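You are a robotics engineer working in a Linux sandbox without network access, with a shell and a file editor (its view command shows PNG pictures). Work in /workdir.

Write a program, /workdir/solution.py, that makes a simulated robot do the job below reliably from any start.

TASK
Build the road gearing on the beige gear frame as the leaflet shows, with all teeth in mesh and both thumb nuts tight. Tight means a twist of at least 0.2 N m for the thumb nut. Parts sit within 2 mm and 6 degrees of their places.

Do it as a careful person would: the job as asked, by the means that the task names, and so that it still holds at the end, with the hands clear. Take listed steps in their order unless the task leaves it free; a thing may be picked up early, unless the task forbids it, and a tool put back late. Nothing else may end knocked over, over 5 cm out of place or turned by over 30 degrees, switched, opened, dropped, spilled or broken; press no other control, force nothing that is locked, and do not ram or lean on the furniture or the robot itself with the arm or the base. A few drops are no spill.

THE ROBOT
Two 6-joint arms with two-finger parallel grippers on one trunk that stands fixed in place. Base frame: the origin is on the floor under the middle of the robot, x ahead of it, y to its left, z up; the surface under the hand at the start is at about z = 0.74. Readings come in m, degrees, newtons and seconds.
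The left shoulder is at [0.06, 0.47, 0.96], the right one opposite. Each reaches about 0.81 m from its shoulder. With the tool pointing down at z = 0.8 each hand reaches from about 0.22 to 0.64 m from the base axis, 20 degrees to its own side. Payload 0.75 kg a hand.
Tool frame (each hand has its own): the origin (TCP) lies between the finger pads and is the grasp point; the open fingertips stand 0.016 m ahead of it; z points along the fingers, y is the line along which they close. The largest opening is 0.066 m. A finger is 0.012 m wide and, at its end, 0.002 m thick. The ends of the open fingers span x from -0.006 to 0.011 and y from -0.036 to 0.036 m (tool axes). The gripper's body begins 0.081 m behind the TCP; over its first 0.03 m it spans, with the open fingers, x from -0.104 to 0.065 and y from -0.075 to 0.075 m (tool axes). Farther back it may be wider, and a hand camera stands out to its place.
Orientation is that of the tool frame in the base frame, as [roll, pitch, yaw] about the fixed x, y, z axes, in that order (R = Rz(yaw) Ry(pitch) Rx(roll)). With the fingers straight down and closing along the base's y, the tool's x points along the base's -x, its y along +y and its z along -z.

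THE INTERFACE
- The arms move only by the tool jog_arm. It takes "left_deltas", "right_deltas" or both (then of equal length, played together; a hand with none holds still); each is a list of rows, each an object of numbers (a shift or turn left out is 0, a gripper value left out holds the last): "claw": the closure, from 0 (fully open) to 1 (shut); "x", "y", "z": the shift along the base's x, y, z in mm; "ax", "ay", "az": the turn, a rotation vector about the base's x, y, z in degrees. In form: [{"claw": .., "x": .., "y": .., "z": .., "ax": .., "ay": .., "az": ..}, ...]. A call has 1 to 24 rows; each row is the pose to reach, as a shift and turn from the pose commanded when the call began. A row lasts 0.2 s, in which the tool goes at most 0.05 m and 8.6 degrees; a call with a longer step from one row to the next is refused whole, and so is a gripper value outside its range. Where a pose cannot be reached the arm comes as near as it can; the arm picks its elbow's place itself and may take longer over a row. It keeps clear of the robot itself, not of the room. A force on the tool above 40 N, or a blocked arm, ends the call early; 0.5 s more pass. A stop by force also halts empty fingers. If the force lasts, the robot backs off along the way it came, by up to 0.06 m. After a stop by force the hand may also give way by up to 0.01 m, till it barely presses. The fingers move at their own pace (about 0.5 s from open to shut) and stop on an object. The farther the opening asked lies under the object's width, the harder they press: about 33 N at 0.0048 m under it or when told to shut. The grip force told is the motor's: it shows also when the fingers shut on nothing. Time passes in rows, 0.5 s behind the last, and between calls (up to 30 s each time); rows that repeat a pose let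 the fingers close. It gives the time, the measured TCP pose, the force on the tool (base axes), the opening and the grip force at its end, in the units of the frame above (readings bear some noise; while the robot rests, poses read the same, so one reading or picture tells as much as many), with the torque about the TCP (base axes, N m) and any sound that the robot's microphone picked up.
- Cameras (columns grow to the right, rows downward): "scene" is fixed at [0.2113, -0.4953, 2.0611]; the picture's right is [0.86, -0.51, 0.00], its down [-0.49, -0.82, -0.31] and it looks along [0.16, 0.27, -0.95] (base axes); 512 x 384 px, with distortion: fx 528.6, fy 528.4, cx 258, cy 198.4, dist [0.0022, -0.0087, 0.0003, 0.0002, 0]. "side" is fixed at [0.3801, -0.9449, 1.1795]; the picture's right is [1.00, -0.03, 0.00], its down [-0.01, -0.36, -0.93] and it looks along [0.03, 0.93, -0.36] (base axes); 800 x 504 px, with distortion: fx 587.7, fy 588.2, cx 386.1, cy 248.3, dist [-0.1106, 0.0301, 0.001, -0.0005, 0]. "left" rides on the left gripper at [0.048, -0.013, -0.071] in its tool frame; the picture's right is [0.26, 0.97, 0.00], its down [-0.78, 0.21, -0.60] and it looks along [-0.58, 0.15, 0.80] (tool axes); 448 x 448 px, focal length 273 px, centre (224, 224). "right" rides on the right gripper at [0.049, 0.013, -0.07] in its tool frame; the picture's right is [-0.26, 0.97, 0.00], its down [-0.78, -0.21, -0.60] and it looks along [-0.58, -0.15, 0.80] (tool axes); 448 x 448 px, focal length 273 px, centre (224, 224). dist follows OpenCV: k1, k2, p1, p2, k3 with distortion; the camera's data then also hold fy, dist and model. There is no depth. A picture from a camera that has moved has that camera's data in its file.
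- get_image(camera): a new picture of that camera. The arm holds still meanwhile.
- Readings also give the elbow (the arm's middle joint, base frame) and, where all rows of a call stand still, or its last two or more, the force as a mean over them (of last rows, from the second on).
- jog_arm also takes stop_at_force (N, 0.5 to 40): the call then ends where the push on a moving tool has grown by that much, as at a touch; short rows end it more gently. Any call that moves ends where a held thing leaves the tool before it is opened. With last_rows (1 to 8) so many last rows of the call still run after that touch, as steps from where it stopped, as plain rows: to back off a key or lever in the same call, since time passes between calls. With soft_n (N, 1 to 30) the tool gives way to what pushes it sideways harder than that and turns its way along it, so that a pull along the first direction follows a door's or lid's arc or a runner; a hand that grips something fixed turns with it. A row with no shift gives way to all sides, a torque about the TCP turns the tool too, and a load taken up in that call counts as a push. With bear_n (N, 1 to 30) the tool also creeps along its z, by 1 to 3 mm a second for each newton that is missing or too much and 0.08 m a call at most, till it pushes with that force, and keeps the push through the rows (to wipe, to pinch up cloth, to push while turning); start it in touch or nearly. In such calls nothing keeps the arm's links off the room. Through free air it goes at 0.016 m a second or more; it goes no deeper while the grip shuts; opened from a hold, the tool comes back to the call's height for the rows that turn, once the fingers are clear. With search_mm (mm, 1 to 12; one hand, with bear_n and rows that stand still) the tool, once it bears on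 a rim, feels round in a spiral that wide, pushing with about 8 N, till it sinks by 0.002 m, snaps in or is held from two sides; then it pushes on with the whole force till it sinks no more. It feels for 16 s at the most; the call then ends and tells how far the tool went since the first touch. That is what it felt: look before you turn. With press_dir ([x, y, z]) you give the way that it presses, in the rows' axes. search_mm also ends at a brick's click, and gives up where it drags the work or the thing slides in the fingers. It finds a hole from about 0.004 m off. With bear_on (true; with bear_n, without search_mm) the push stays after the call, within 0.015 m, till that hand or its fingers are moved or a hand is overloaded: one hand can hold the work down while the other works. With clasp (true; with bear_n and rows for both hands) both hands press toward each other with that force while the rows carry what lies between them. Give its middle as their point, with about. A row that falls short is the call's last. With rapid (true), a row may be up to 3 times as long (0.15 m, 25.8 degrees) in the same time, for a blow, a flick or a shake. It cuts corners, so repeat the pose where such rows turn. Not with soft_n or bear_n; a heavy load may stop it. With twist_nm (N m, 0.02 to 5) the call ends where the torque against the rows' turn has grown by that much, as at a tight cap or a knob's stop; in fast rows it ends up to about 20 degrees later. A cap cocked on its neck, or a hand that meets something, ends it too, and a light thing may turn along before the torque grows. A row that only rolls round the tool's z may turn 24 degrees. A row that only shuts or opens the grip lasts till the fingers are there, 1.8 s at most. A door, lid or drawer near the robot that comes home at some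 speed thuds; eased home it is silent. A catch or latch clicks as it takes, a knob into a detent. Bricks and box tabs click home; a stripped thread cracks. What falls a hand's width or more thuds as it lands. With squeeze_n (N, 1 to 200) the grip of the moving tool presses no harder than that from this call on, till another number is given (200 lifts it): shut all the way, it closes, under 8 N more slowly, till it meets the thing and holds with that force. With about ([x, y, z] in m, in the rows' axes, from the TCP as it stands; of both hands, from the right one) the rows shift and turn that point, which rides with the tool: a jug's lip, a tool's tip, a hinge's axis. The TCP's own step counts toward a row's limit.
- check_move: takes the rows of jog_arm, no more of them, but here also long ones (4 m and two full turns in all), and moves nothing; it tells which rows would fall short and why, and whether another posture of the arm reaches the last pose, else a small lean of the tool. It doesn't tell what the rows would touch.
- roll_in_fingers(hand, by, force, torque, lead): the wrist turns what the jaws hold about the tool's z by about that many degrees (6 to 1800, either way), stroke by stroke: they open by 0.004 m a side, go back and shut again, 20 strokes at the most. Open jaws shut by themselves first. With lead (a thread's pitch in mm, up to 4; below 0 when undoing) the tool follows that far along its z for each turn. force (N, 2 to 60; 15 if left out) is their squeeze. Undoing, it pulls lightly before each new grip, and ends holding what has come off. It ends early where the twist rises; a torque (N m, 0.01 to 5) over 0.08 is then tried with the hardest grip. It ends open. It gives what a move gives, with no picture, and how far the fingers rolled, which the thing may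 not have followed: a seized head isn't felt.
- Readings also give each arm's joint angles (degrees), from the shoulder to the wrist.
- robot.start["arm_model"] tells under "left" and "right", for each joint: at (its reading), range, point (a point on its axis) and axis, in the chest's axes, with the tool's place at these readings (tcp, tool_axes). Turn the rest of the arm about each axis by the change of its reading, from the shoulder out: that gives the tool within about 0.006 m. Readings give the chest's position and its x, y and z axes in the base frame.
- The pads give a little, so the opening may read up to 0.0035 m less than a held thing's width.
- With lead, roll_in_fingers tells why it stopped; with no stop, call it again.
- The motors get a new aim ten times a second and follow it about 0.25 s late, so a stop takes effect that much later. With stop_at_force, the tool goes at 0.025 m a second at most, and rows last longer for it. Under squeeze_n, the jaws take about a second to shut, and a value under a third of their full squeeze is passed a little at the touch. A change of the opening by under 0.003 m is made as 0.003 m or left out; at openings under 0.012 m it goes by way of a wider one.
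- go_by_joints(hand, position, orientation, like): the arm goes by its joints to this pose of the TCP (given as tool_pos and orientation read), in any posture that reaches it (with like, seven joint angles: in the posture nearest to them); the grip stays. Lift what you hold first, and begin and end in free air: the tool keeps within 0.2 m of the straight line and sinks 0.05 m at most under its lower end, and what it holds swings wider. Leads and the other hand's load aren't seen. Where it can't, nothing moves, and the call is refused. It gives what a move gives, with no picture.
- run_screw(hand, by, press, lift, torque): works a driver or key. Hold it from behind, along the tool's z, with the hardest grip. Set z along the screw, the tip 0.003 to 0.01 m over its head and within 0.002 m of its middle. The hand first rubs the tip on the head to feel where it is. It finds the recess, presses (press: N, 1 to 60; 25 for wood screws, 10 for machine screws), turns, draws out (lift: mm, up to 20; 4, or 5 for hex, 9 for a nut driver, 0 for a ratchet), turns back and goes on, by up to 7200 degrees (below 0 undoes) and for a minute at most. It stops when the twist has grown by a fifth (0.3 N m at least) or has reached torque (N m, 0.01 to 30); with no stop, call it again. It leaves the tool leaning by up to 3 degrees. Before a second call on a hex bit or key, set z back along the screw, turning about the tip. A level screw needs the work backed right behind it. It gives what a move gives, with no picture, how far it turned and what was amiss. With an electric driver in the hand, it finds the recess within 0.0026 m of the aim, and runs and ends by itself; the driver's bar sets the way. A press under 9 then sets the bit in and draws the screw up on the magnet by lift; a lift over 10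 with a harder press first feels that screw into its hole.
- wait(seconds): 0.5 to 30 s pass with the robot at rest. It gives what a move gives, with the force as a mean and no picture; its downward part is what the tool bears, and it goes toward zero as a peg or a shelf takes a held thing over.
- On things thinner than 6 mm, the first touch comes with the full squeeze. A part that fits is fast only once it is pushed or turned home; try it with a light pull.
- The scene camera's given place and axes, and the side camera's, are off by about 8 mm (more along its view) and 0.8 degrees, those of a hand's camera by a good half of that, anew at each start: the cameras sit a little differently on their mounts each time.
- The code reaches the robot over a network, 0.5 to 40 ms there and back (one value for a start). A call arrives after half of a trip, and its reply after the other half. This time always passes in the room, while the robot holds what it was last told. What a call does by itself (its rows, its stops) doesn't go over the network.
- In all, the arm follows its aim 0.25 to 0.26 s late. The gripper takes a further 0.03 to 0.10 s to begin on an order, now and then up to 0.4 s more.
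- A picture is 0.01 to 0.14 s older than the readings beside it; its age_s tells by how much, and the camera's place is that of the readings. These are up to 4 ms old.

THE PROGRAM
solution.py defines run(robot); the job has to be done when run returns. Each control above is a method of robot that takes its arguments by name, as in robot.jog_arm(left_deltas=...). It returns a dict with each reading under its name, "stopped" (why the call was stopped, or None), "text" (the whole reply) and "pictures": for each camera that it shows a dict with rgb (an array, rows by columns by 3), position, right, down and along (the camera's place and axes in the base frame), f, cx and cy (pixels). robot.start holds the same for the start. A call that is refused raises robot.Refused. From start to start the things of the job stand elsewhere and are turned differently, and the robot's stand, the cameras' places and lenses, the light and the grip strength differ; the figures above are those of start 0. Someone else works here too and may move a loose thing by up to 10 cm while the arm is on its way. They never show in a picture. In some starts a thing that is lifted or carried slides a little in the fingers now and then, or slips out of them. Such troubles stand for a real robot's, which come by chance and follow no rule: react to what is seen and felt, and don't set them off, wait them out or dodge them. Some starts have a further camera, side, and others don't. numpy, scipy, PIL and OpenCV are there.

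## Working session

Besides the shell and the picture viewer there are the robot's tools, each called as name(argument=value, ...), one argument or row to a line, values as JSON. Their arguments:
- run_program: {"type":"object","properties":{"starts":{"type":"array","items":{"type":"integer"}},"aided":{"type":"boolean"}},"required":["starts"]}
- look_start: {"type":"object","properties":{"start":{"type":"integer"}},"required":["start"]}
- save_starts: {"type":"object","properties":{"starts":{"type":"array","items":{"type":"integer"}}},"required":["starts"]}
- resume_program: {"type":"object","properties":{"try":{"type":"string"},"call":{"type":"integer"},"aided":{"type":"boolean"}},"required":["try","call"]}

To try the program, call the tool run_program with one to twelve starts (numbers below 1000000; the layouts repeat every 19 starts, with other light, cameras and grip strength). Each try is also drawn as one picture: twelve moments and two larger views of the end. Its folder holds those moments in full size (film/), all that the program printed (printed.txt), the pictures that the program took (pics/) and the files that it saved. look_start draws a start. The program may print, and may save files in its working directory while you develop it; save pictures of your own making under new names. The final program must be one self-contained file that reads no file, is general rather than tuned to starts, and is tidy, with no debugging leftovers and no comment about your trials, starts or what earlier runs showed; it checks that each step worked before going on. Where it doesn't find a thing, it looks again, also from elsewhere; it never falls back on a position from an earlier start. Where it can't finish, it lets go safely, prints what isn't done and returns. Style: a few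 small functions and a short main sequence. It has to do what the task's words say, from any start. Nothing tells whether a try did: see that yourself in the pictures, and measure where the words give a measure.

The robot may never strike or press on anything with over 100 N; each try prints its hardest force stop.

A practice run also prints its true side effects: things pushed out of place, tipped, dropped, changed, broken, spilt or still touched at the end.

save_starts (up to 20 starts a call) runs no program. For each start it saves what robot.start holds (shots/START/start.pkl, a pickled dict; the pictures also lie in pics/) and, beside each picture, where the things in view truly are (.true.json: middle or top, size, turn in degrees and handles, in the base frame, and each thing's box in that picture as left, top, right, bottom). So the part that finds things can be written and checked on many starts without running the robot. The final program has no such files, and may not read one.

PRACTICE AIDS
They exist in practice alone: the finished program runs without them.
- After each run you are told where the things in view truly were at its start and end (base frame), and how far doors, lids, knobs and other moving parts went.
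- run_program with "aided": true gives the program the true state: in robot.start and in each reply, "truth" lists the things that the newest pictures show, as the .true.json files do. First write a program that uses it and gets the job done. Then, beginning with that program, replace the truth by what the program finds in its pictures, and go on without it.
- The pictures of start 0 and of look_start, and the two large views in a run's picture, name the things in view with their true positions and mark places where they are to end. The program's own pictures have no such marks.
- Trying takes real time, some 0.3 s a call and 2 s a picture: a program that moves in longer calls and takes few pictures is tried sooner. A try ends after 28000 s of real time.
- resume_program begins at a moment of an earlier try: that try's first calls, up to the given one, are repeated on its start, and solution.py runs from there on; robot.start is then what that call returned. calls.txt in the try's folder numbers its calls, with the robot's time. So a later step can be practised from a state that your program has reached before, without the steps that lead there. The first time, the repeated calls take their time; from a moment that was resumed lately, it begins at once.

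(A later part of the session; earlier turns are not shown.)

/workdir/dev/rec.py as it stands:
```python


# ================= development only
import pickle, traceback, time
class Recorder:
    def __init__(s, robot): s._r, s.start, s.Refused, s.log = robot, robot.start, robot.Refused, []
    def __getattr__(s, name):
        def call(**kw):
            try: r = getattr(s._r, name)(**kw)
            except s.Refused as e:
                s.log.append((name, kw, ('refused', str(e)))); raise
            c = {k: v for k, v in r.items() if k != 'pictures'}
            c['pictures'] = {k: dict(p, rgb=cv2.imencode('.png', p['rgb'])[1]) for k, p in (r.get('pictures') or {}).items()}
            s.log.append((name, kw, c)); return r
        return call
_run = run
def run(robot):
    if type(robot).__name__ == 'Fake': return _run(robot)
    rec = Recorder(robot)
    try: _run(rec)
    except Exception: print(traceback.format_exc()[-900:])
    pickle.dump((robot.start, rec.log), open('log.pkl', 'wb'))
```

```bash
cd /workdir; ls -la . src dev runs; cat dev/build.sh; cat src/a_geometry.py src/b_shapes.py
```

```text
.:
total 88
drwxr-xr-x 10 agent agent  4096 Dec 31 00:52 .
drwxr-xr-x 22 root  root   4096 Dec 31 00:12 ..
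drwxr-xr-x  2 agent agent  4096 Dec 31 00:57 __pycache__
drwxr-xr-x  2 agent agent  4096 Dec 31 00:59 dev
drwxr-xr-x  2 agent agent  4096 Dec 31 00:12 pics
drwxr-xr-x 23 agent agent  4096 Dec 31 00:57 runs
drwxr-xr-x 21 agent agent  4096 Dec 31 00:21 shots
-rw-r--r--  1 agent agent 47318 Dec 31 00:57 solution.py
drwxr-xr-x  2 agent agent  4096 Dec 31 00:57 src
drwxr-xr-x  3 agent agent  4096 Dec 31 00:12 start0
drwxr-xr-x  2 agent agent  4096 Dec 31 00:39 v

dev:
total 500588
drwxr-xr-x  2 agent agent      4096 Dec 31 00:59 .
drwxr-xr-x 10 agent agent      4096 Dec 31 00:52 ..
-rw-r--r--  1 agent agent 151482564 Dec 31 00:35 all1.pkl
-rw-r--r--  1 agent agent 151487056 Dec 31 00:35 all2.pkl
-rw-r--r--  1 agent agent 151487105 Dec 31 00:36 all3.pkl
-rw-r--r--  1 agent agent      1632 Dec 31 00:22 base.py
-rwxr-xr-x  1 agent agent       174 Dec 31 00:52 build.sh
-rw-r--r--  1 agent agent       481 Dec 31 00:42 collect1.py
-rw-r--r--  1 agent agent      1220 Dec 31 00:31 ff3.py
-rw-r--r--  1 agent agent      6660 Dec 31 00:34 fitall.py
-rw-r--r--  1 agent agent       301 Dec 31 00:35 fitall2.py
-rw-r--r--  1 agent agent      1313 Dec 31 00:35 fitall3.py
-rw-r--r--  1 agent agent      1721 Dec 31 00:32 fitfinger.py
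-rw-r--r--  1 agent agent      2741 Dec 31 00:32 fitfinger2.py
-rw-r--r--  1 agent agent      4911 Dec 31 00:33 fitframe.py
-rw-r--r--  1 agent agent  57994691 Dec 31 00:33 frame1.pkl
-rw-r--r--  1 agent agent       889 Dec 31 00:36 kerr.py
-rw-r--r--  1 agent agent      1982 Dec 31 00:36 kerr2.py
-rw-r--r--  1 agent agent      3504 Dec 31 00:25 kin.py
-rw-r--r--  1 agent agent      1653 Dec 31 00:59 lagdata.py
-rw-r--r--  1 agent agent      6441 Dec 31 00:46 mounts.pkl
-rw-r--r--  1 agent agent      1323 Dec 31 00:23 ortho.py
-rw-r--r--  1 agent agent       903 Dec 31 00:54 rec.py
-rw-r--r--  1 agent agent      4189 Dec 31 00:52 replay.py
-rw-r--r--  1 agent agent       345 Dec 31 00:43 sc1.py
-rw-r--r--  1 agent agent      1477 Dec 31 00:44 sc2.py
-rw-r--r--  1 agent agent      1150 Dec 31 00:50 sc3.py
-rw-r--r--  1 agent agent       683 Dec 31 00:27 show.py
-rw-r--r--  1 agent agent       590 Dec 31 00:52 sv.py
-rw-r--r--  1 agent agent      4680 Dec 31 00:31 vis0.py
-rw-r--r--  1 agent agent       433 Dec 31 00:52 x1.py
-rw-r--r--  1 agent agent      2877 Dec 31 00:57 x2.py

runs:
total 92
drwxr-xr-x 23 agent agent 4096 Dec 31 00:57 .
drwxr-xr-x 10 agent agent 4096 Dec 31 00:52 ..
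drwxr-xr-x  4 agent agent 4096 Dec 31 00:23 002_start0
drwxr-xr-x  4 agent agent 4096 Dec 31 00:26 003_start4
drwxr-xr-x  4 agent agent 4096 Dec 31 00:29 004_start4
drwxr-xr-x  4 agent agent 4096 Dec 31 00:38 005_start4
drwxr-xr-x  4 agent agent 4096 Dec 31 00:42 006_start0
drwxr-xr-x  4 agent agent 4096 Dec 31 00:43 006_start1
drwxr-xr-x  4 agent agent 4096 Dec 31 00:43 006_start10
drwxr-xr-x  4 agent agent 4096 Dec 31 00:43 006_start11
drwxr-xr-x  4 agent agent 4096 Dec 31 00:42 006_start2
drwxr-xr-x  4 agent agent 4096 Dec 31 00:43 006_start3
drwxr-xr-x  4 agent agent 4096 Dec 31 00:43 006_start4
drwxr-xr-x  4 agent agent 4096 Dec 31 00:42 006_start5
drwxr-xr-x  4 agent agent 4096 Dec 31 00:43 006_start6
drwxr-xr-x  4 agent agent 4096 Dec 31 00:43 006_start7
drwxr-xr-x  4 agent agent 4096 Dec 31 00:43 006_start8
drwxr-xr-x  4 agent agent 4096 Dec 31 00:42 006_start9
drwxr-xr-x  4 agent agent 4096 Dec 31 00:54 007_start0
drwxr-xr-x  4 agent agent 4096 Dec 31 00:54 007_start9
drwxr-xr-x  4 agent agent 4096 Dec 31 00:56 008_start0
drwxr-xr-x  4 agent agent 4096 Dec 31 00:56 008_start9
drwxr-xr-x  4 agent agent 4096 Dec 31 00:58 009_start0

src:
total 68
drwxr-xr-x  2 agent agent 4096 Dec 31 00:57 .
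drwxr-xr-x 10 agent agent 4096 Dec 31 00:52 ..
-rw-r--r--  1 agent agent 2382 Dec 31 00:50 a_geometry.py
-rw-r--r--  1 agent agent 7236 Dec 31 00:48 b_shapes.py
-rw-r--r--  1 agent agent 3544 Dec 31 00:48 c_belief.py
-rw-r--r--  1 agent agent 8905 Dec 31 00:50 d_arm.py
-rw-r--r--  1 agent agent 4152 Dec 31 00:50 e_scene.py
-rw-r--r--  1 agent agent 8369 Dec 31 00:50 f_sight.py
-rw-r--r--  1 agent agent 5400 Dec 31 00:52 g_bench.py
-rw-r--r--  1 agent agent 3550 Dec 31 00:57 h_moves.py
#!/bin/bash
# usage: build.sh [extra files]  -> solution.py with the recorder
cd /workdir; cat src/[a-y]_*.py "$@" dev/rec.py > solution.py; python -m py_compile solution.py
"""Builds the road gearing: four gears and a spacer on the shafts, the bridge bar, two thumb nuts.

The scene camera tells roughly where things lie. The hand cameras fit the known outlines of the
parts to their pictures, and one Kalman filter turns these fits into the poses of the parts and
the errors of the arms. Lengths are in mm and angles in radians; poses are 4 x 4 matrices.
"""
import cv2
import numpy as np
from numpy.linalg import inv, norm
from scipy.spatial.transform import Rotation

DEG = np.pi / 180
TABLE = 740.0
UP = np.array([0.0, 0.0, 1.0])


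class Trouble(Exception):
    """A step that did not work."""


# ---------------------------------------------------------------- geometry

def rotation(vector):
    return cv2.Rodrigues(np.asarray(vector, float))[0]


def pose(place=(0, 0, 0), turn=(0, 0, 0)):
    """The pose with this origin and this rotation (a rotation vector or a matrix)."""
    result = np.eye(4)
    result[:3, :3] = turn if np.ndim(turn) == 2 else rotation(turn)
    result[:3, 3] = place
    return result


def step(six):
    return pose(six[:3], six[3:])


def as_six(T):
    """Shift and rotation vector of a pose: the inverse of step."""
    sine = np.array([T[2, 1] - T[1, 2], T[0, 2] - T[2, 0], T[1, 0] - T[0, 1]]) / 2
    small = norm(sine) < 1e-3 and np.trace(T[:3, :3]) > 0
    return np.r_[T[:3, 3], sine if small else cv2.Rodrigues(T[:3, :3].copy())[0].ravel()]


def difference(goal, now):
    """Shift and turn, in the base's axes, that lead from one pose to the other."""
    return as_six(pose(goal[:3, 3] - now[:3, 3], goal[:3, :3] @ now[:3, :3].T))


def shifted(T, shift, turn=(0, 0, 0)):
    """The pose shifted, and turned about its own origin, in the base's axes."""
    return pose(T[:3, 3] + shift, rotation(turn) @ T[:3, :3])


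def carry(T, points):
    return points @ T[:3, :3].T + T[:3, 3]


def upright(place, yaw=0.0):
    return pose(place, yaw * UP)


def yaw_of(T):
    return np.arctan2(T[1, 0], T[0, 0])


def wrap(angle, period=2 * np.pi):
    return (angle + period / 2) % period - period / 2


def heading(angle):
    return np.stack([np.cos(angle), np.sin(angle), np.zeros_like(angle)], -1)


def leaning(place, azimuth, tilt):
    """A tool pose whose fingers point down, tilted toward the azimuth, and close level."""
    return pose(place, rotation(azimuth * UP) @ rotation([0, np.pi - tilt, 0]))


# ---------------------------------------------------------------- shapes
# An edge is a row of six numbers: a point on it and its direction there.

def arc(centre, radius, z, angles):
    return np.c_[np.r_[centre, z] + radius * heading(angles), heading(angles + np.pi / 2)]


def ring(centre, radius, z, count):
    return arc(centre, radius, z, np.arange(count) * 2 * np.pi / count)


def line(start, end, spacing):
    span = np.subtract(end, start)
    count = max(1, round(norm(span) / spacing))
    points = start + np.outer(np.arange(count) + 0.5, span) / count
    return np.c_[points, np.tile(span / norm(span), (count, 1))]


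def teeth(count, bottom, top):
    """Flanks, roots and tips of a gear of module 2.5, with a tooth on its x axis."""
    pitch = 1.25 * count
    tooth = [arc((0, 0), pitch - 3.05, top, np.array([np.pi / count]))]
    for side in (1, -1):
        tooth.append(line((pitch - 1, side * 2.0, top), (pitch + 2.3, side * 0.75, top), 1.7))
        tooth.append(line((pitch + 2.45, side * 0.65, bottom), (pitch + 2.45, side * 0.65, top), 10))
    tooth = np.vstack(tooth).reshape(-1, 3)
    return np.vstack([(tooth @ rotation(2 * np.pi * k / count * UP).T).reshape(-1, 6) for k in range(count)])


class Cylinder:
    def __init__(self, radius, bottom, top, centre=(0, 0), spacing=3.0):
        self.radius, self.bottom, self.top = radius, bottom, top
        self.centre, self.spacing = np.array(centre, float), spacing

    def outline(self, eye):
        """The two rims and the two sides that bound it as seen from the eye."""
        away = eye[:2] - self.centre
        toward = np.arctan2(away[1], away[0])
        spread = np.arccos(min(1, self.radius / norm(away)))
        count = round(2 * np.pi * self.radius / self.spacing)
        edges = [ring(self.centre, self.radius, self.top, count),
                 arc(self.centre, self.radius, self.bottom, toward + np.linspace(-1, 1, count // 3))]
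        for angle in (toward + spread, toward - spread):
            foot = np.r_[self.centre, 0] + self.radius * heading(angle)
            edges.append(line(foot + self.bottom * UP, foot + self.top * UP, self.spacing))
        return np.vstack(edges)

    def distance(self, points):
        side = norm(points[..., :2] - self.centre, axis=-1) - self.radius
        return solid_distance(np.stack([side, np.maximum(self.bottom - points[..., 2], points[..., 2] - self.top)]))

    def hides(self, points, rays):
        enter, leave = slab(points[:, 2], rays[:, 2], self.bottom, self.top)
        offset, flat = points[:, :2] - self.centre, rays[:, :2]
        nearest = np.clip(-(offset * flat).sum(1) / (flat ** 2).sum(1), enter, leave)
        return (enter < leave) & (norm(offset + nearest[:, None] * flat, axis=1) < self.radius - 0.25)


class Box:
    def __init__(self, low, high, spacing=8.0):
        self.low, self.high, self.spacing = np.array(low, float), np.array(high, float), spacing

    def outline(self, eye):
        """Each side's lower edge if it faces the eye, else its upper one, short of the corners."""
        edges = []
        for across, along in ((0, 1), (1, 0)):
            for bound, sign in ((self.low, -1), (self.high, 1)):
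                start, end = self.low.copy(), self.high.copy()
                start[across] = end[across] = bound[across]
                start[2] = end[2] = self.low[2] if sign * (eye - bound)[across] > 0 else self.high[2]
                start[along] += 5
                end[along] -= 5
                edges.append(line(start, end, min(self.spacing, norm(end - start) / 4)))
        return np.vstack(edges)

    def distance(self, points):
        return solid_distance(np.moveaxis(np.maximum(self.low - points, points - self.high), -1, 0))

    def hides(self, points, rays):
        enter, leave = slab(points, rays, self.low, self.high)
        return enter.max(1) < leave.min(1)


def slab(start, ray, low, high):
    """The part of a ray, from 0 to 1, that lies between two planes."""
    first, second = (low + 0.25 - start) / (ray + 1e-9), (high - 0.25 - start) / (ray + 1e-9)
    return np.maximum(np.minimum(first, second), 0), np.minimum(np.maximum(first, second), 1)


def solid_distance(beyond):
    """Signed distance to a solid, from how far a point lies beyond each pair of its faces."""
    return norm(np.maximum(beyond, 0), axis=0) + np.minimum(beyond.max(0), 0)


class Shape:
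    """A thing's solids, standing on z = 0; the plain ones and the marks give the edges to fit."""

    def __init__(self, plain=(), rough=(), marks=(), period=0.0):
        self.plain, self.solids, self.marks, self.period = list(plain), [*plain, *rough], list(marks), period

    def edges(self, eye):
        return np.vstack([solid.outline(eye) for solid in self.plain] + self.marks)


def gear(rims, hub, height, marks=()):
    """A gear with rims of (teeth, bottom, top) and a hub of this radius and height above them."""
    return Shape([Cylinder(hub, rims[-1][2], height)],
                 [Cylinder(1.25 * count + 2.5, bottom, top) for count, bottom, top in rims],
                 [ring((0, 0), 5.2, height, 16), *(teeth(*rim) for rim in rims), *marks],
                 2 * np.pi / np.gcd.reduce([rim[0] for rim in rims]))


SHAFTS = (80.75, 37.75, -22.75, -80.75)
PLATE, SEAT, SHOULDER, PIN_TOP, STUD_TOP = 25.9, 27.5, 66.0, 73.9, 88.9
TIPS = (STUD_TOP, PIN_TOP, PIN_TOP, STUD_TOP)
SHAPES = {
    "frame": Shape([Box((-54.3, -136.4, 20.5), (54.3, 112.7, PLATE))]
                   + [Cylinder(4.9, SEAT, SHOULDER, (0, y), 4) for y in SHAFTS]
                   + [Cylinder(2.92, SHOULDER, tip, (0, y), 4) for y, tip in zip(SHAFTS, TIPS)],
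                   [Box((-54, -155, 0), (54, 131, 8)), Box((-54, -136, 0), (54, 112, 2))],
                   [ring((0, y), 7.9, PLATE + 0.7, 12) for y in SHAFTS]
                   + [line((-48, y, 3), (48, y, 3), 10) for y in (-155.1, 131.2)]),
    "crank pinion": gear([(14, 0, 9.6)], 10.4, 37.8),
    "idler gear": gear([(20, 0, 9.6)], 10.4, 37.8),
    "double gear": gear([(28, 0, 9.6), (12, 9.6, 24.5)], 9.25, 37.8),
    "shaft spacer": Shape([Cylinder(10.95, 0, 13.7)], marks=[ring((0, 0), 5.15, 13.7, 16)]),
    "final wheel": gear([(34, 0, 9.4)], 12.8, 23.6, [ring((0, 0), 33.4, 9.4, 40)]),
    "bridge bar": Shape([Box((-10.95, -92.75, 0), (10.95, 92.75, 7.9), 6)],
                        marks=[ring((0, y), 3.5, 7.9, 12) for y in SHAFTS]),
    "thumb nut": Shape([Cylinder(13.27, 3.8, 12.9)], [Cylinder(7, 0, 4)], [ring((0, 0), 3.0, 12.9, 12)]),
}


def finger_corners(gap, side):
    """The corners of one finger's hull, in the tool's axes."""
    return np.array([(x, side * (gap / 2 + y), z) for z, xs, ys in (
        (16, (-1.1, 8.7), (0, 2)), (-30, (-17.5, 18.2), (4.5, 21.6)), (-60, (-29, 36), (7.5, 31)))
        for x in xs for y in ys])


class Fingers:
    """The edges of the fingers that their own camera sees, in the tool's axes."""
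    period = 0.0

    def __init__(self, arm):
        self.arm = arm

    def edges(self, eye):
        edges = []
        for side in (1, -1):
            corner = finger_corners(self.arm.gap, side)
            edges += [line(corner[a], corner[b], 2) for a, b in ((3, 7), (0, 4), (0, 2))]
        return np.vstack(edges)
```

```bash
cd /workdir; cat src/c_belief.py src/d_arm.py
```

```text
# ---------------------------------------------------------------- what is known

class Belief:
    """A Kalman filter over the errors of the arms and cameras and the poses of the things."""

    def __init__(self):
        self.mean, self.spread = np.zeros(0), np.zeros((0, 0))

    def add(self, sigmas):
        """Makes room for more unknowns and returns their indices."""
        slots = len(self.mean) + np.arange(len(sigmas))
        self.mean = np.r_[self.mean, np.zeros(len(sigmas))]
        self.spread = np.pad(self.spread, (0, len(sigmas)))
        self.loosen(slots, sigmas)
        return slots

    def loosen(self, slots, sigmas):
        self.spread[slots, slots] += np.square(sigmas)

    def slope(self, measure, slots):
        """How the pose that measure() gives changes, in its own axes, with these unknowns."""
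        back, result = inv(measure()), np.zeros((6, len(self.mean)))
        for slot in slots:
            self.mean[slot] += 1e-5
            result[:, slot] = as_six(back @ measure()) / 1e-5
            self.mean[slot] -= 1e-5
        return result

    def rewrite(self, slots, rows, sigmas):
        """Makes these unknowns' errors the given mixtures of all errors, plus new noise."""
        change = np.eye(len(self.mean))
        change[slots] = rows
        self.spread = change @ self.spread @ change.T
        self.loosen(slots, sigmas)

    def update(self, measure, slots, fitted, weight, pull):
        """Takes in a fit whose cost, for a small step s from the fitted pose, is s'Ws - 2 s'pull."""
        before = self.mean.copy()
        for _ in range(3):
            slope = self.slope(measure, slots)
            miss = as_six(inv(fitted) @ measure()) + slope @ (before - self.mean)
            gain = self.spread @ slope.T @ inv(np.eye(6) + weight @ slope @ self.spread @ slope.T)
            self.mean = before + gain @ (pull - weight @ miss)
        self.spread = self.spread - gain @ weight @ slope @ self.spread
        self.spread = (self.spread + self.spread.T) / 2


class Thing:
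    """A shape with an uncertain pose, in the room or in the hand that holds it."""

    def __init__(self, belief, name, shape, holder=None):
        self.belief, self.name, self.shape, self.holder = belief, name, shape, holder
        self.own, self.anchor, self.state = belief.add(np.zeros(6)), np.eye(4), "unseen"

    @property
    def slots(self):
        return np.r_[self.own, self.holder.slots] if self.holder else self.own

    @property
    def local(self):
        return self.anchor @ step(self.belief.mean[self.own])

    @property
    def pose(self):
        return self.holder.tool() @ self.local if self.holder else self.local

    def set(self, local, sigmas, holder=None, slope=0.0):
        """Gives it a new pose in the room or a hand; slope ties the pose's error to the others."""
        self.anchor, self.holder = local, holder
        self.belief.mean[self.own] = 0
        self.belief.rewrite(self.own, slope, sigmas)

    def hand_to(self, holder, sigmas):
        """Passes it, where it is, to a hand or (with None) to the room."""
        def local():
            return inv(holder.tool()) @ self.pose if holder else self.pose
        slots = np.r_[self.slots, holder.slots] if holder else self.slots
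        self.set(local(), sigmas, holder, self.belief.slope(local, np.unique(slots)))


def six(shift, turn):
    """Six sigmas from shifts (mm) and turns (degrees), each one number or three."""
    return np.r_[np.broadcast_to(shift, 3), np.broadcast_to(turn, 3) * DEG]


# ---------------------------------------------------------------- the arms

JOINTS = [0, 1, 3, 4, 5, 6]
OPEN_GAP = 66.1
SLACK = six(0.5, 0.17)
# Mass (kg), first joint behind which it lies, and the two points of the chain that it lies between.
LINKS = ((0.8, 1, 2), (0.35, 2, 3), (0.5, 3, 4), (0.6, 4, 6))


class Arm:
    """One arm: its readings, a model of where its hand truly is, and its moves."""

    def __init__(self, robot, belief, side):
        self.robot, self.belief, self.side = robot, belief, side
        self.outward = 1 if side == "left" else -1
        model = robot.start["arm_model"][side]
        chest = 1000 * np.array(robot.start["chest position"])
        self.zero, self.limits = (np.radians(model[key])[JOINTS] for key in ("at", "range"))
        self.points = chest + 1000 * np.array(model["point"])[JOINTS]
        self.axes = np.array([axis / norm(axis) for axis in np.array(model["axis"])[JOINTS]])
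        self.end = pose(chest + 1000 * np.array(model["tcp"]),
                        Rotation.from_matrix(np.transpose(model["tool_axes"])).as_matrix())
        self.shoulder = pose(self.points[1])
        self.offsets, self.sags = belief.add(np.full(6, 2.2 * DEG)), belief.add(np.full(6, 0.15 * DEG))
        self.base, self.slack = belief.add(six(3, 0.7)), belief.add(SLACK)
        self.slots = np.r_[self.offsets, self.sags, self.base, self.slack]
        self.q = self.zero
        self.read(robot.start)
        picture = robot.start["pictures"][side]
        axes = Rotation.from_matrix(np.c_[picture["right"], picture["down"], picture["along"]]).as_matrix()
        self.lens = Thing(belief, side + " camera", None, self)
        self.lens.set(inv(self.chain(self.q)[0]) @ pose(1000 * picture["position"], axes), six(4.5, 0.45), self)
        self.fingers = Thing(belief, side + " fingers", Fingers(self), self)
        self.aim = self.q
        self.lag = np.outer([-1, 1], [0.3, 0.8, 0.75, 0.2, 0.27, 0.37]) * DEG
        self.held = None

    def read(self, reply):
        """Takes in a reply. The model's slack is forgotten as far as the arm has moved."""
        before = self.q
        turn = Rotation.from_euler("xyz", reply[self.side + "_orientation"], degrees=True).as_matrix()
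        told = pose(1000 * np.array(reply[self.side + "_tool_pos"]), turn)
        self.q = self.solve(told, np.radians(reply[self.side + "_joint angles"])[JOINTS])[0]
        self.load = self.weight(self.q)
        self.gap = 1000 * reply[self.side + "_finger_gap"]
        self.reply = reply
        kept = 0.98 * np.exp(-abs(self.q - before).max() / (25 * DEG))
        self.belief.mean[self.slack] *= kept
        self.belief.rewrite(self.slack, kept * np.eye(len(self.belief.mean))[self.slack], SLACK * np.sqrt(1 - kept ** 2))

    def chain(self, q):
        """The tool's pose as the motors tell it, with the joints' axes and points on them."""
        T, axes, points = np.eye(4), [], []
        for axis, point, angle in zip(self.axes, self.points, q - self.zero):
            axes.append(T[:3, :3] @ axis)
            points.append(carry(T, point))
            turn = rotation(axis * angle)
            T = T @ pose(point - turn @ point, turn)
        return T @ self.end, np.array(axes), np.array(points)

    def solve(self, goal, q):
        """The joint angles near q for a pose as the motors tell it, and whether they reach it."""
        for _ in range(30):
            T, axes, points = self.chain(q)
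            miss = difference(goal, T) / [200, 200, 200, 1, 1, 1]
            if norm(miss) < 1e-5:
                return q, True
            slope = np.c_[np.cross(axes, T[:3, 3] - points) / 200, axes].T
            change = np.linalg.solve(slope.T @ slope + 1e-4 * np.eye(6), slope.T @ miss)
            q = q + change * min(1, 0.4 / abs(change).max())
        return q, False

    def weight(self, q):
        """The torque (N m) that the arm's own weight puts on each joint."""
        T, axes, points = self.chain(q)
        points = np.vstack([points, T[:3, 3]])
        torques = np.zeros(6)
        for mass, first, last in LINKS:
            count = first + 1 if last < 6 else 6
            levers = (points[first] + points[last]) / 2 - points[:count]
            torques[:count] += (axes[:count] * np.cross(levers, -UP)).sum(1) * mass * 0.00981
        return torques

    def tool(self, q=None):
        """Where the tool truly is, now or at these readings."""
        q, load = (self.q, self.load) if q is None else (q, self.weight(q))
        error = self.belief.mean
        bent = self.chain(q + error[self.offsets] + error[self.sags] * load)[0]
        return self.shoulder @ step(error[self.base]) @ inv(self.shoulder) @ bent @ step(error[self.slack])

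    def joints(self, goal, near=None):
        """The readings at which the tool truly has this pose; None if it is not well within reach."""
        error = self.belief.mean
        if near is None:
            away = goal[:3, 3] - self.points[1]
            near = np.array([-self.outward * np.arctan2(away[1], away[0]), 0.4, 1.4, 0, 0.9, 0])
        goal = self.shoulder @ inv(step(error[self.base])) @ inv(self.shoulder) @ goal @ inv(step(error[self.slack]))
        q, reached = self.solve(goal, near)
        q = q - error[self.offsets] - error[self.sags] * self.weight(q)
        return q if reached and self.margin(q) > 0 else None

    def margin(self, q):
        """How far the joints are from their ends, from a straight elbow and from a straight wrist."""
        return min((q - self.limits[:, 0]).min() - DEG, (self.limits[:, 1] - q).min() - DEG, q[2] - 10 * DEG, q[4] - 8 * DEG)

    def play(self, aims, claw=None, **options):
        """Commands these joint angles, one to a row."""
        for first in range(0, len(aims), 24):
            start, rows = self.chain(self.aim)[0], []
            for aim in aims[first:first + 24]:
                change = difference(self.chain(aim)[0], start) / six(1, 1)
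                rows.append(dict(zip(("x", "y", "z", "ax", "ay", "az"), change.tolist())))
                if claw is not None:
                    rows[-1]["claw"] = claw
            self.read(self.robot.jog_arm(**{self.side + "_deltas": rows}, **options))
            self.aim = aim
            if self.reply["stopped"]:
                self.aim = self.q
                raise Trouble(f"the {self.side} arm was stopped: {self.reply['stopped']}")

    def paced(self, corners, pace):
        """Rows from the present aim through these aims, at most pace mm apart."""
        aims = [self.aim]
        for corner in corners:
            start = aims[-1]
            between = [self.chain(start + share * (corner - start))[0] for share in np.linspace(0, 1, 6)]
            steps = np.array([difference(a, b) for a, b in zip(between, between[1:])])
            length = 5 * max(norm(steps[:, :3], axis=1).max(), 300 * norm(steps[:, 3:], axis=1).max())
            aims += list(np.linspace(start, corner, int(length / pace) + 2)[1:])
        return aims[1:]

    def follow(self, path, pace=35, **options):
        """Moves through these readings, each joint's aim leading by what its friction takes."""
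        corners, last = [], self.q
        for q in path:
            share = np.clip((q - last) / (0.25 * DEG), -1, 1)
            lead = corners[-1] - last if corners else self.aim - self.q
            lead = lead + abs(share) * (np.where(share > 0, self.lag[1], self.lag[0]) - lead)
            corners += [q + lead] if corners else [last + lead, q + lead]
            way, last = q - last, q
        before = self.q
        self.play(self.paced(corners, pace), **options)
        moved = (abs(way) > 0.25 * DEG) & ((self.q - before) * np.sign(way) > 0.1 * DEG)
        surprise = self.aim - self.q - np.where(way > 0, self.lag[1], self.lag[0])
        self.lag += moved * surprise * np.where([way < 0, way > 0], 0.8, 0.5)

    def move(self, goal, pace=20, **options):
        """Takes the tool to this pose along a straight line."""
        start = self.tool()
        change = difference(goal, start)
        path = [self.q]
        for share in np.linspace(0, 1, int(norm(change[:3]) / 25 + norm(change[3:]) / 0.2) + 2)[1:]:
            path.append(self.joints(shifted(start, share * change[:3], share * change[3:]), path[-1]))
            if path[-1] is None:
                raise Trouble(f"the {self.side} arm cannot reach there")
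        self.follow(path[1:], pace, **options)

    def settle(self, goal, within=0.7, tries=5):
        """Moves to this pose and corrects till the tool is that near to it."""
        for _ in range(tries):
            self.move(goal, 8)
            miss = difference(goal, self.tool())
            if norm(miss[:3]) < within and norm(miss[3:]) < within * DEG:
                break

    def open(self, gap=OPEN_GAP, **options):
        self.play([self.aim], claw=float(np.clip(1 - gap / OPEN_GAP, 0, 1)), **options)
```

```bash
cd /workdir; cat src/e_scene.py src/f_sight.py
```

```text
# ---------------------------------------------------------------- the scene camera

GRID_X, GRID_Y = np.meshgrid(np.arange(180, 900, 2.0), np.arange(-640, 640, 2.0), indexing="ij")
# Brightness, warmth and greenness against the table's: the least and the most of each.
COLOURS = {
    "table": ((-9, -9, -0.06), (9, 0.09, 0.06)),
    "beige": ((0.1, 0.3, 0.01), (9, 0.65, 0.13)),
    "copper": ((-9, 0.45, -0.12), (9, 9, 0.08)),
    "brass": ((-9, 0.28, 0.05), (9, 9, 9)),
    "silver": ((-0.25, 0.1, -0.06), (9, 0.33, 0.06)),
    "black": ((-9, 0.1, -0.06), (-0.2, 0.33, 0.06)),
    "red": ((-9, 0.5, -9), (9, 9, -0.16)),
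}
# Colour, height of what shows it, half sizes, and the turns to try, in degrees.
LOOKS = {
    "frame": ("beige", PLATE, (54, 124), range(-12, 13)),
    "bridge bar": ("red", 26, (11, 92), range(-90, 90, 2)),
    "final wheel": ("black", 10, (43,), (0,)),
    "double gear": ("silver", 10, (35,), (0,)),
    "idler gear": ("brass", 12, (26,), (0,)),
    "crank pinion": ("copper", 16, (19,), (0,)),
    "shaft spacer": ("silver", 12, (11,), (0,)),
    "thumb nut": ("brass", 12, (14,), (0,)),
}


def top_view(picture, height):
    """The colour masks of a fixed camera's picture, as seen from above at a height over the table."""
    points = np.stack([GRID_X, GRID_Y, np.full_like(GRID_X, TABLE + height)], -1) / 1000 - picture["position"]
    x, y = (points @ picture[axis] / (points @ picture["along"]) for axis in ("right", "down"))
    k1, k2 = picture.get("dist", (0, 0))[:2]
    stretch = picture["f"] * (1 + k1 * (x * x + y * y) + k2 * (x * x + y * y) ** 2)
    columns, rows = (np.float32(value * stretch + picture[key] - 0.5) for value, key in ((x, "cx"), (y, "cy")))
    rgb = cv2.remap(np.float32(picture["rgb"]), columns, rows, cv2.INTER_LINEAR, borderValue=(np.nan,) * 3)
    red, green, blue = np.moveaxis(np.log(rgb + 8), -1, 0)
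    tone = np.stack([(red + green + blue) / 3, red - blue, green - (red + blue) / 2], -1)
    tone -= np.nanmedian(tone[(abs(GRID_X - 430) < 150) & (abs(GRID_Y - 100) < 300)], axis=0)
    return {name: np.float32(((tone > low) & (tone < high)).all(-1)) for name, (low, high) in COLOURS.items()}


def footprint(x, y, sizes, yaw):
    """How far points lie outside a disc (one size) or a turned rectangle (two)."""
    if len(sizes) == 1:
        return np.hypot(x, y) - sizes[0]
    cos, sin = np.cos(yaw), np.sin(yaw)
    return np.maximum(abs(x * cos + y * sin) - sizes[0], abs(y * cos - x * sin) - sizes[1])


def best_patch(masks, colour, sizes, turns, bonus):
    """Score, place and turn of the patch of this colour and size that stands out best on the table."""
    reach = 2 * round(norm(sizes) / 2) + 16
    x, y = np.mgrid[-reach:reach + 1:2, -reach:reach + 1:2]
    best = (-9, None, None)
    for yaw in np.multiply(turns, DEG):
        outside = footprint(x, y, sizes, yaw)
        inside, around = (np.float32(zone / zone.sum()) for zone in (outside < 0, (outside > 2) & (outside < 12)))
        score = cv2.filter2D(masks[colour], -1, inside - around) + bonus
        score += 0.5 * (cv2.filter2D(masks["table"], -1, around) - 1)
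        if score.max() > best[0]:
            peak = score > score.max() - 0.01
            peak &= np.hypot(GRID_X - GRID_X.flat[score.argmax()], GRID_Y - GRID_Y.flat[score.argmax()]) < 8
            best = (score.max(), np.array([GRID_X[peak].mean(), GRID_Y[peak].mean()]), yaw)
    return best


def leaflet_foot(table, frame):
    """Middle and turn of the leaflet's lower edge, the straight end of the bare table behind the frame."""
    covered = cv2.morphologyEx(np.uint8((table == 0) & (GRID_X > frame[0] + 58)), cv2.MORPH_OPEN, np.ones((17, 17)))
    x, y = GRID_X[covered.argmax(0), 0], GRID_Y[0]
    near = (x > frame[0] + 62) & (abs(y - frame[1]) < 400)
    best = (60, frame + (60, 0), 0.0)
    for yaw in np.arange(-35, 36) * DEG:
        across = x * np.cos(yaw) + y * np.sin(yaw)
        for on_line in (abs(across - across[near, None]) < 4)[::5] & near:
            if on_line.sum() > best[0]:
                best = (on_line.sum(), np.array([np.median(x[on_line]), np.median(y[on_line])]), yaw)
    return best[1:]


# ---------------------------------------------------------------- the hand cameras

class View:
    """A hand camera's picture, made ready for fitting edges to it."""

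    def __init__(self, arm):
        picture = arm.robot.get_image(camera=arm.side)["pictures"][arm.side]
        self.arm, self.focal = arm, picture["f"]
        self.centre = np.array([picture["cx"], picture["cy"]]) - 0.5
        self.image = cv2.GaussianBlur(np.float32(picture["rgb"]), (0, 0), 0.6)
        self.size = np.array(self.image.shape[1::-1])
        bright = 16 * np.sqrt(self.image + 8)
        gx, gy = cv2.Sobel(bright, -1, 1, 0, scale=1 / 8), cv2.Sobel(bright, -1, 0, 1, scale=1 / 8)
        xx, xy, yy = (cv2.GaussianBlur(part.sum(2), (0, 0), 0.8) for part in (gx * gx, gx * gy, gy * gy))
        self.edginess = [np.float32(np.maximum(((xx - yy) * np.cos(2 * angle) + 2 * xy * np.sin(2 * angle))
                                               / (xx + yy + 30), 0) ** 2) for angle in np.arange(12) * np.pi / 12]
        self.widened = {}

    def pixels(self, points):
        return points[..., :2] / np.maximum(points[..., 2:], 3) * self.focal + self.centre

    def project(self, seen, edges):
        """Pixels of the edges, and their normals there, for one pose or many in the camera's axes."""
        turn = np.swapaxes(seen[..., :3, :3], -1, -2)
        points = edges[:, :3] @ turn + seen[..., None, :3, 3]
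        at = self.pixels(points)
        along = self.pixels(points + 0.1 * edges[:, 3:] @ turn) - at
        return at, along[..., ::-1] * [-1, 1] / (norm(along, axis=-1, keepdims=True) + 1e-9)

    def clear(self, with_fingers):
        """Marks the pixels that can be used: all but the rim and, if asked, what the fingers hide."""
        mask = np.zeros(self.image.shape[:2], np.uint8)
        for side in (1, -1) if with_fingers else ():
            corners = self.pixels(carry(inv(self.arm.lens.local), finger_corners(self.arm.gap, side)))
            cv2.fillConvexPoly(mask, cv2.convexHull(np.int32(corners)), 1)
        mask[[0, -1]] = mask[:, [0, -1]] = 1
        self.usable = cv2.dilate(mask, np.ones((7, 7))) == 0

    def cells(self, at):
        column, row = np.moveaxis(np.int32(np.clip(at + 0.5, 0, self.size - 1)), -1, 0)
        return row, column

    def agreement(self, seen, edges, width):
        """For each pose, how well edges of the right direction lie within this many pixels."""
        if width not in self.widened:
            disc = cv2.getStructuringElement(cv2.MORPH_ELLIPSE, (2 * (width // 2) + 1,) * 2)
            self.widened[width] = np.array([cv2.GaussianBlur(cv2.dilate(layer, disc), (0, 0), width / 2)
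                                            for layer in self.edginess])
        at, normals = self.project(seen, edges)
        layers = np.int32(np.round(np.arctan2(normals[..., 1], normals[..., 0]) * 12 / np.pi)) % 12
        cells = self.cells(at)
        return ((self.widened[width][(layers, *cells)] - 0.25) * self.usable[cells]).mean(-1)

    def offsets(self, at, normals, reach):
        """How far along each normal the picture's likeliest edge lies, and how clear it is."""
        shifts = np.arange(-reach - 1.5, reach + 1.6, 0.5)
        profile = 0
        for aside in (-1, 0, 1):
            grid = np.float32((at + aside * normals[:, ::-1] * [-1, 1])[:, None] + shifts[:, None] * normals[:, None])
            profile += cv2.remap(self.image, grid, None, cv2.INTER_LINEAR, borderMode=cv2.BORDER_REPLICATE) / 3
        slope = norm(profile[:, 2:] - profile[:, :-2], axis=2)
        before, here, after, shifts = slope[:, :-2], slope[:, 1:-1], slope[:, 2:], shifts[2:-2]
        merit = np.sqrt(here) * np.exp(-(shifts / reach) ** 2) * (here >= before) * (here > after)
        best = (np.arange(len(at)), merit.argmax(1))
        fine = (before - after)[best] / ((before + after - 2 * here)[best] - 1e-6) / 4
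        return shifts[best[1]] + np.clip(fine, -0.5, 0.5), np.clip((here[best] - 3) / 8, 0, 1) * (merit[best] > 0)

    def slopes(self, seen, edges):
        """How each edge moves along its normal with a small step of the thing."""
        at, normals = self.project(seen, edges)
        return np.stack([((self.pixels(carry(seen @ step(nudge), edges[:, :3])) - at) * normals).sum(1) / 1e-4
                         for nudge in 1e-4 * np.eye(6)], 1)


def open_edges(view, thing, seen, others):
    """The edges of a thing at this pose that neither it nor another thing hides from the camera."""
    eye = inv(seen)[:3, 3]
    edges = thing.shape.edges(eye)
    edges = edges[carry(seen, edges[:, :3])[:, 2] > 15]
    for shape, into in others:
        points = carry(into, edges[:, :3])
        rays = carry(into, eye) - points
        edges = edges[~np.any([solid.hides(points, rays) for solid in shape.solids], axis=0)]
    return edges


def search(view, start, edges, spread):
    """The poses, within the spread of the expected one, whose edges agree best with the picture."""
    random = np.random.default_rng(0)
    edges = edges[random.permutation(len(edges))[:250]]
    inside = view.usable[view.cells(view.project(start, edges)[0])]
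    slopes = view.slopes(start, edges[inside] if inside.sum() > 10 else edges)
    stiffness, precision = slopes.T @ slopes / len(slopes), inv(spread)
    steps, width = np.zeros((1, 6)), 2 * spread
    for pixels in (8, 4, 2):
        cells = np.sqrt(np.linalg.det(np.eye(6) + width @ stiffness / pixels ** 2))
        count = int(np.clip(60 * cells, 300, 4000))
        steps = np.vstack([steps, steps[random.integers(len(steps), size=count)]
                           + random.multivariate_normal(np.zeros(6), width, count, check_valid="ignore")])
        poses = np.tile(np.eye(4), (len(steps), 1, 1))
        poses[:, :3, :3], poses[:, :3, 3] = Rotation.from_rotvec(steps[:, 3:]).as_matrix(), steps[:, :3]
        merit = view.agreement(start @ poses, edges, pixels) - 0.002 * (steps @ precision * steps).sum(1)
        steps = steps[np.argsort(-merit)[:12]]
        width = inv(precision + stiffness / (0.7 * pixels) ** 2)
    return [start @ step(six) for six in steps[:3]]


def refine(view, thing, seen, start, spread, others):
    """Slides a pose onto the picture's edges; gives its merit, the pose and the fit's cost terms."""
    for reach in (4, 3, 2, 2, 1.5):
        edges = open_edges(view, thing, seen, others)
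        edges = edges[view.usable[view.cells(view.project(seen, edges)[0])]]
        if len(edges) < 15:
            return 0, seen, None, None
        offsets, clear = view.offsets(*view.project(seen, edges), reach)
        weights = clear / (1 + (offsets / (0.35 * reach)) ** 2) * min(1, 50 / len(edges)) / 0.4 ** 2
        slopes = view.slopes(seen, edges)
        weight, pull = slopes.T * weights @ slopes, slopes.T @ (weights * offsets)
        fitted, precision = seen, inv(spread)
        seen = seen @ step(np.linalg.solve(weight + precision, pull - precision @ as_six(inv(start) @ seen)))
    return np.mean(clear * np.exp(-(offsets / 0.8) ** 2)), fitted, weight, pull


def track(view, thing, things, least=0.42):
    """Finds a thing in the view, where it is expected, and takes the fit into the belief."""
    belief, lens = thing.belief, view.arm.lens

    def seen():
        return inv(lens.pose) @ thing.pose
    slots = np.union1d(lens.slots, thing.slots)
    slope, start = belief.slope(seen, slots), seen()
    spread = slope @ belief.spread @ slope.T + np.diag(six(0.02, 0.005) ** 2)
    others = [(other.shape, inv(other.pose) @ thing.pose) for other in things]
    view.clear(thing is not view.arm.fingers)
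    edges = open_edges(view, thing, start, others)
    if view.usable[view.cells(view.project(start, edges)[0])].sum() < 15:
        return False
    guesses = search(view, start, edges, spread)
    fit = max((refine(view, thing, guess, start, spread, others) for guess in guesses), key=lambda fit: fit[0])
    if thing.shape.period and spread[5, 5] > (3 * DEG) ** 2:
        turned = fit[1] @ np.array([upright(0, yaw) for yaw in np.linspace(-0.5, 0.5, 150) * thing.shape.period])
        guesses = turned[np.argsort(-view.agreement(turned, edges, 1))[:12:3]]
        fit = max([fit] + [refine(view, thing, guess, start, spread, others) for guess in guesses], key=lambda fit: fit[0])
    if fit[0] >= least:
        belief.update(seen, slots, *fit[1:])
    return fit[0] >= least
```

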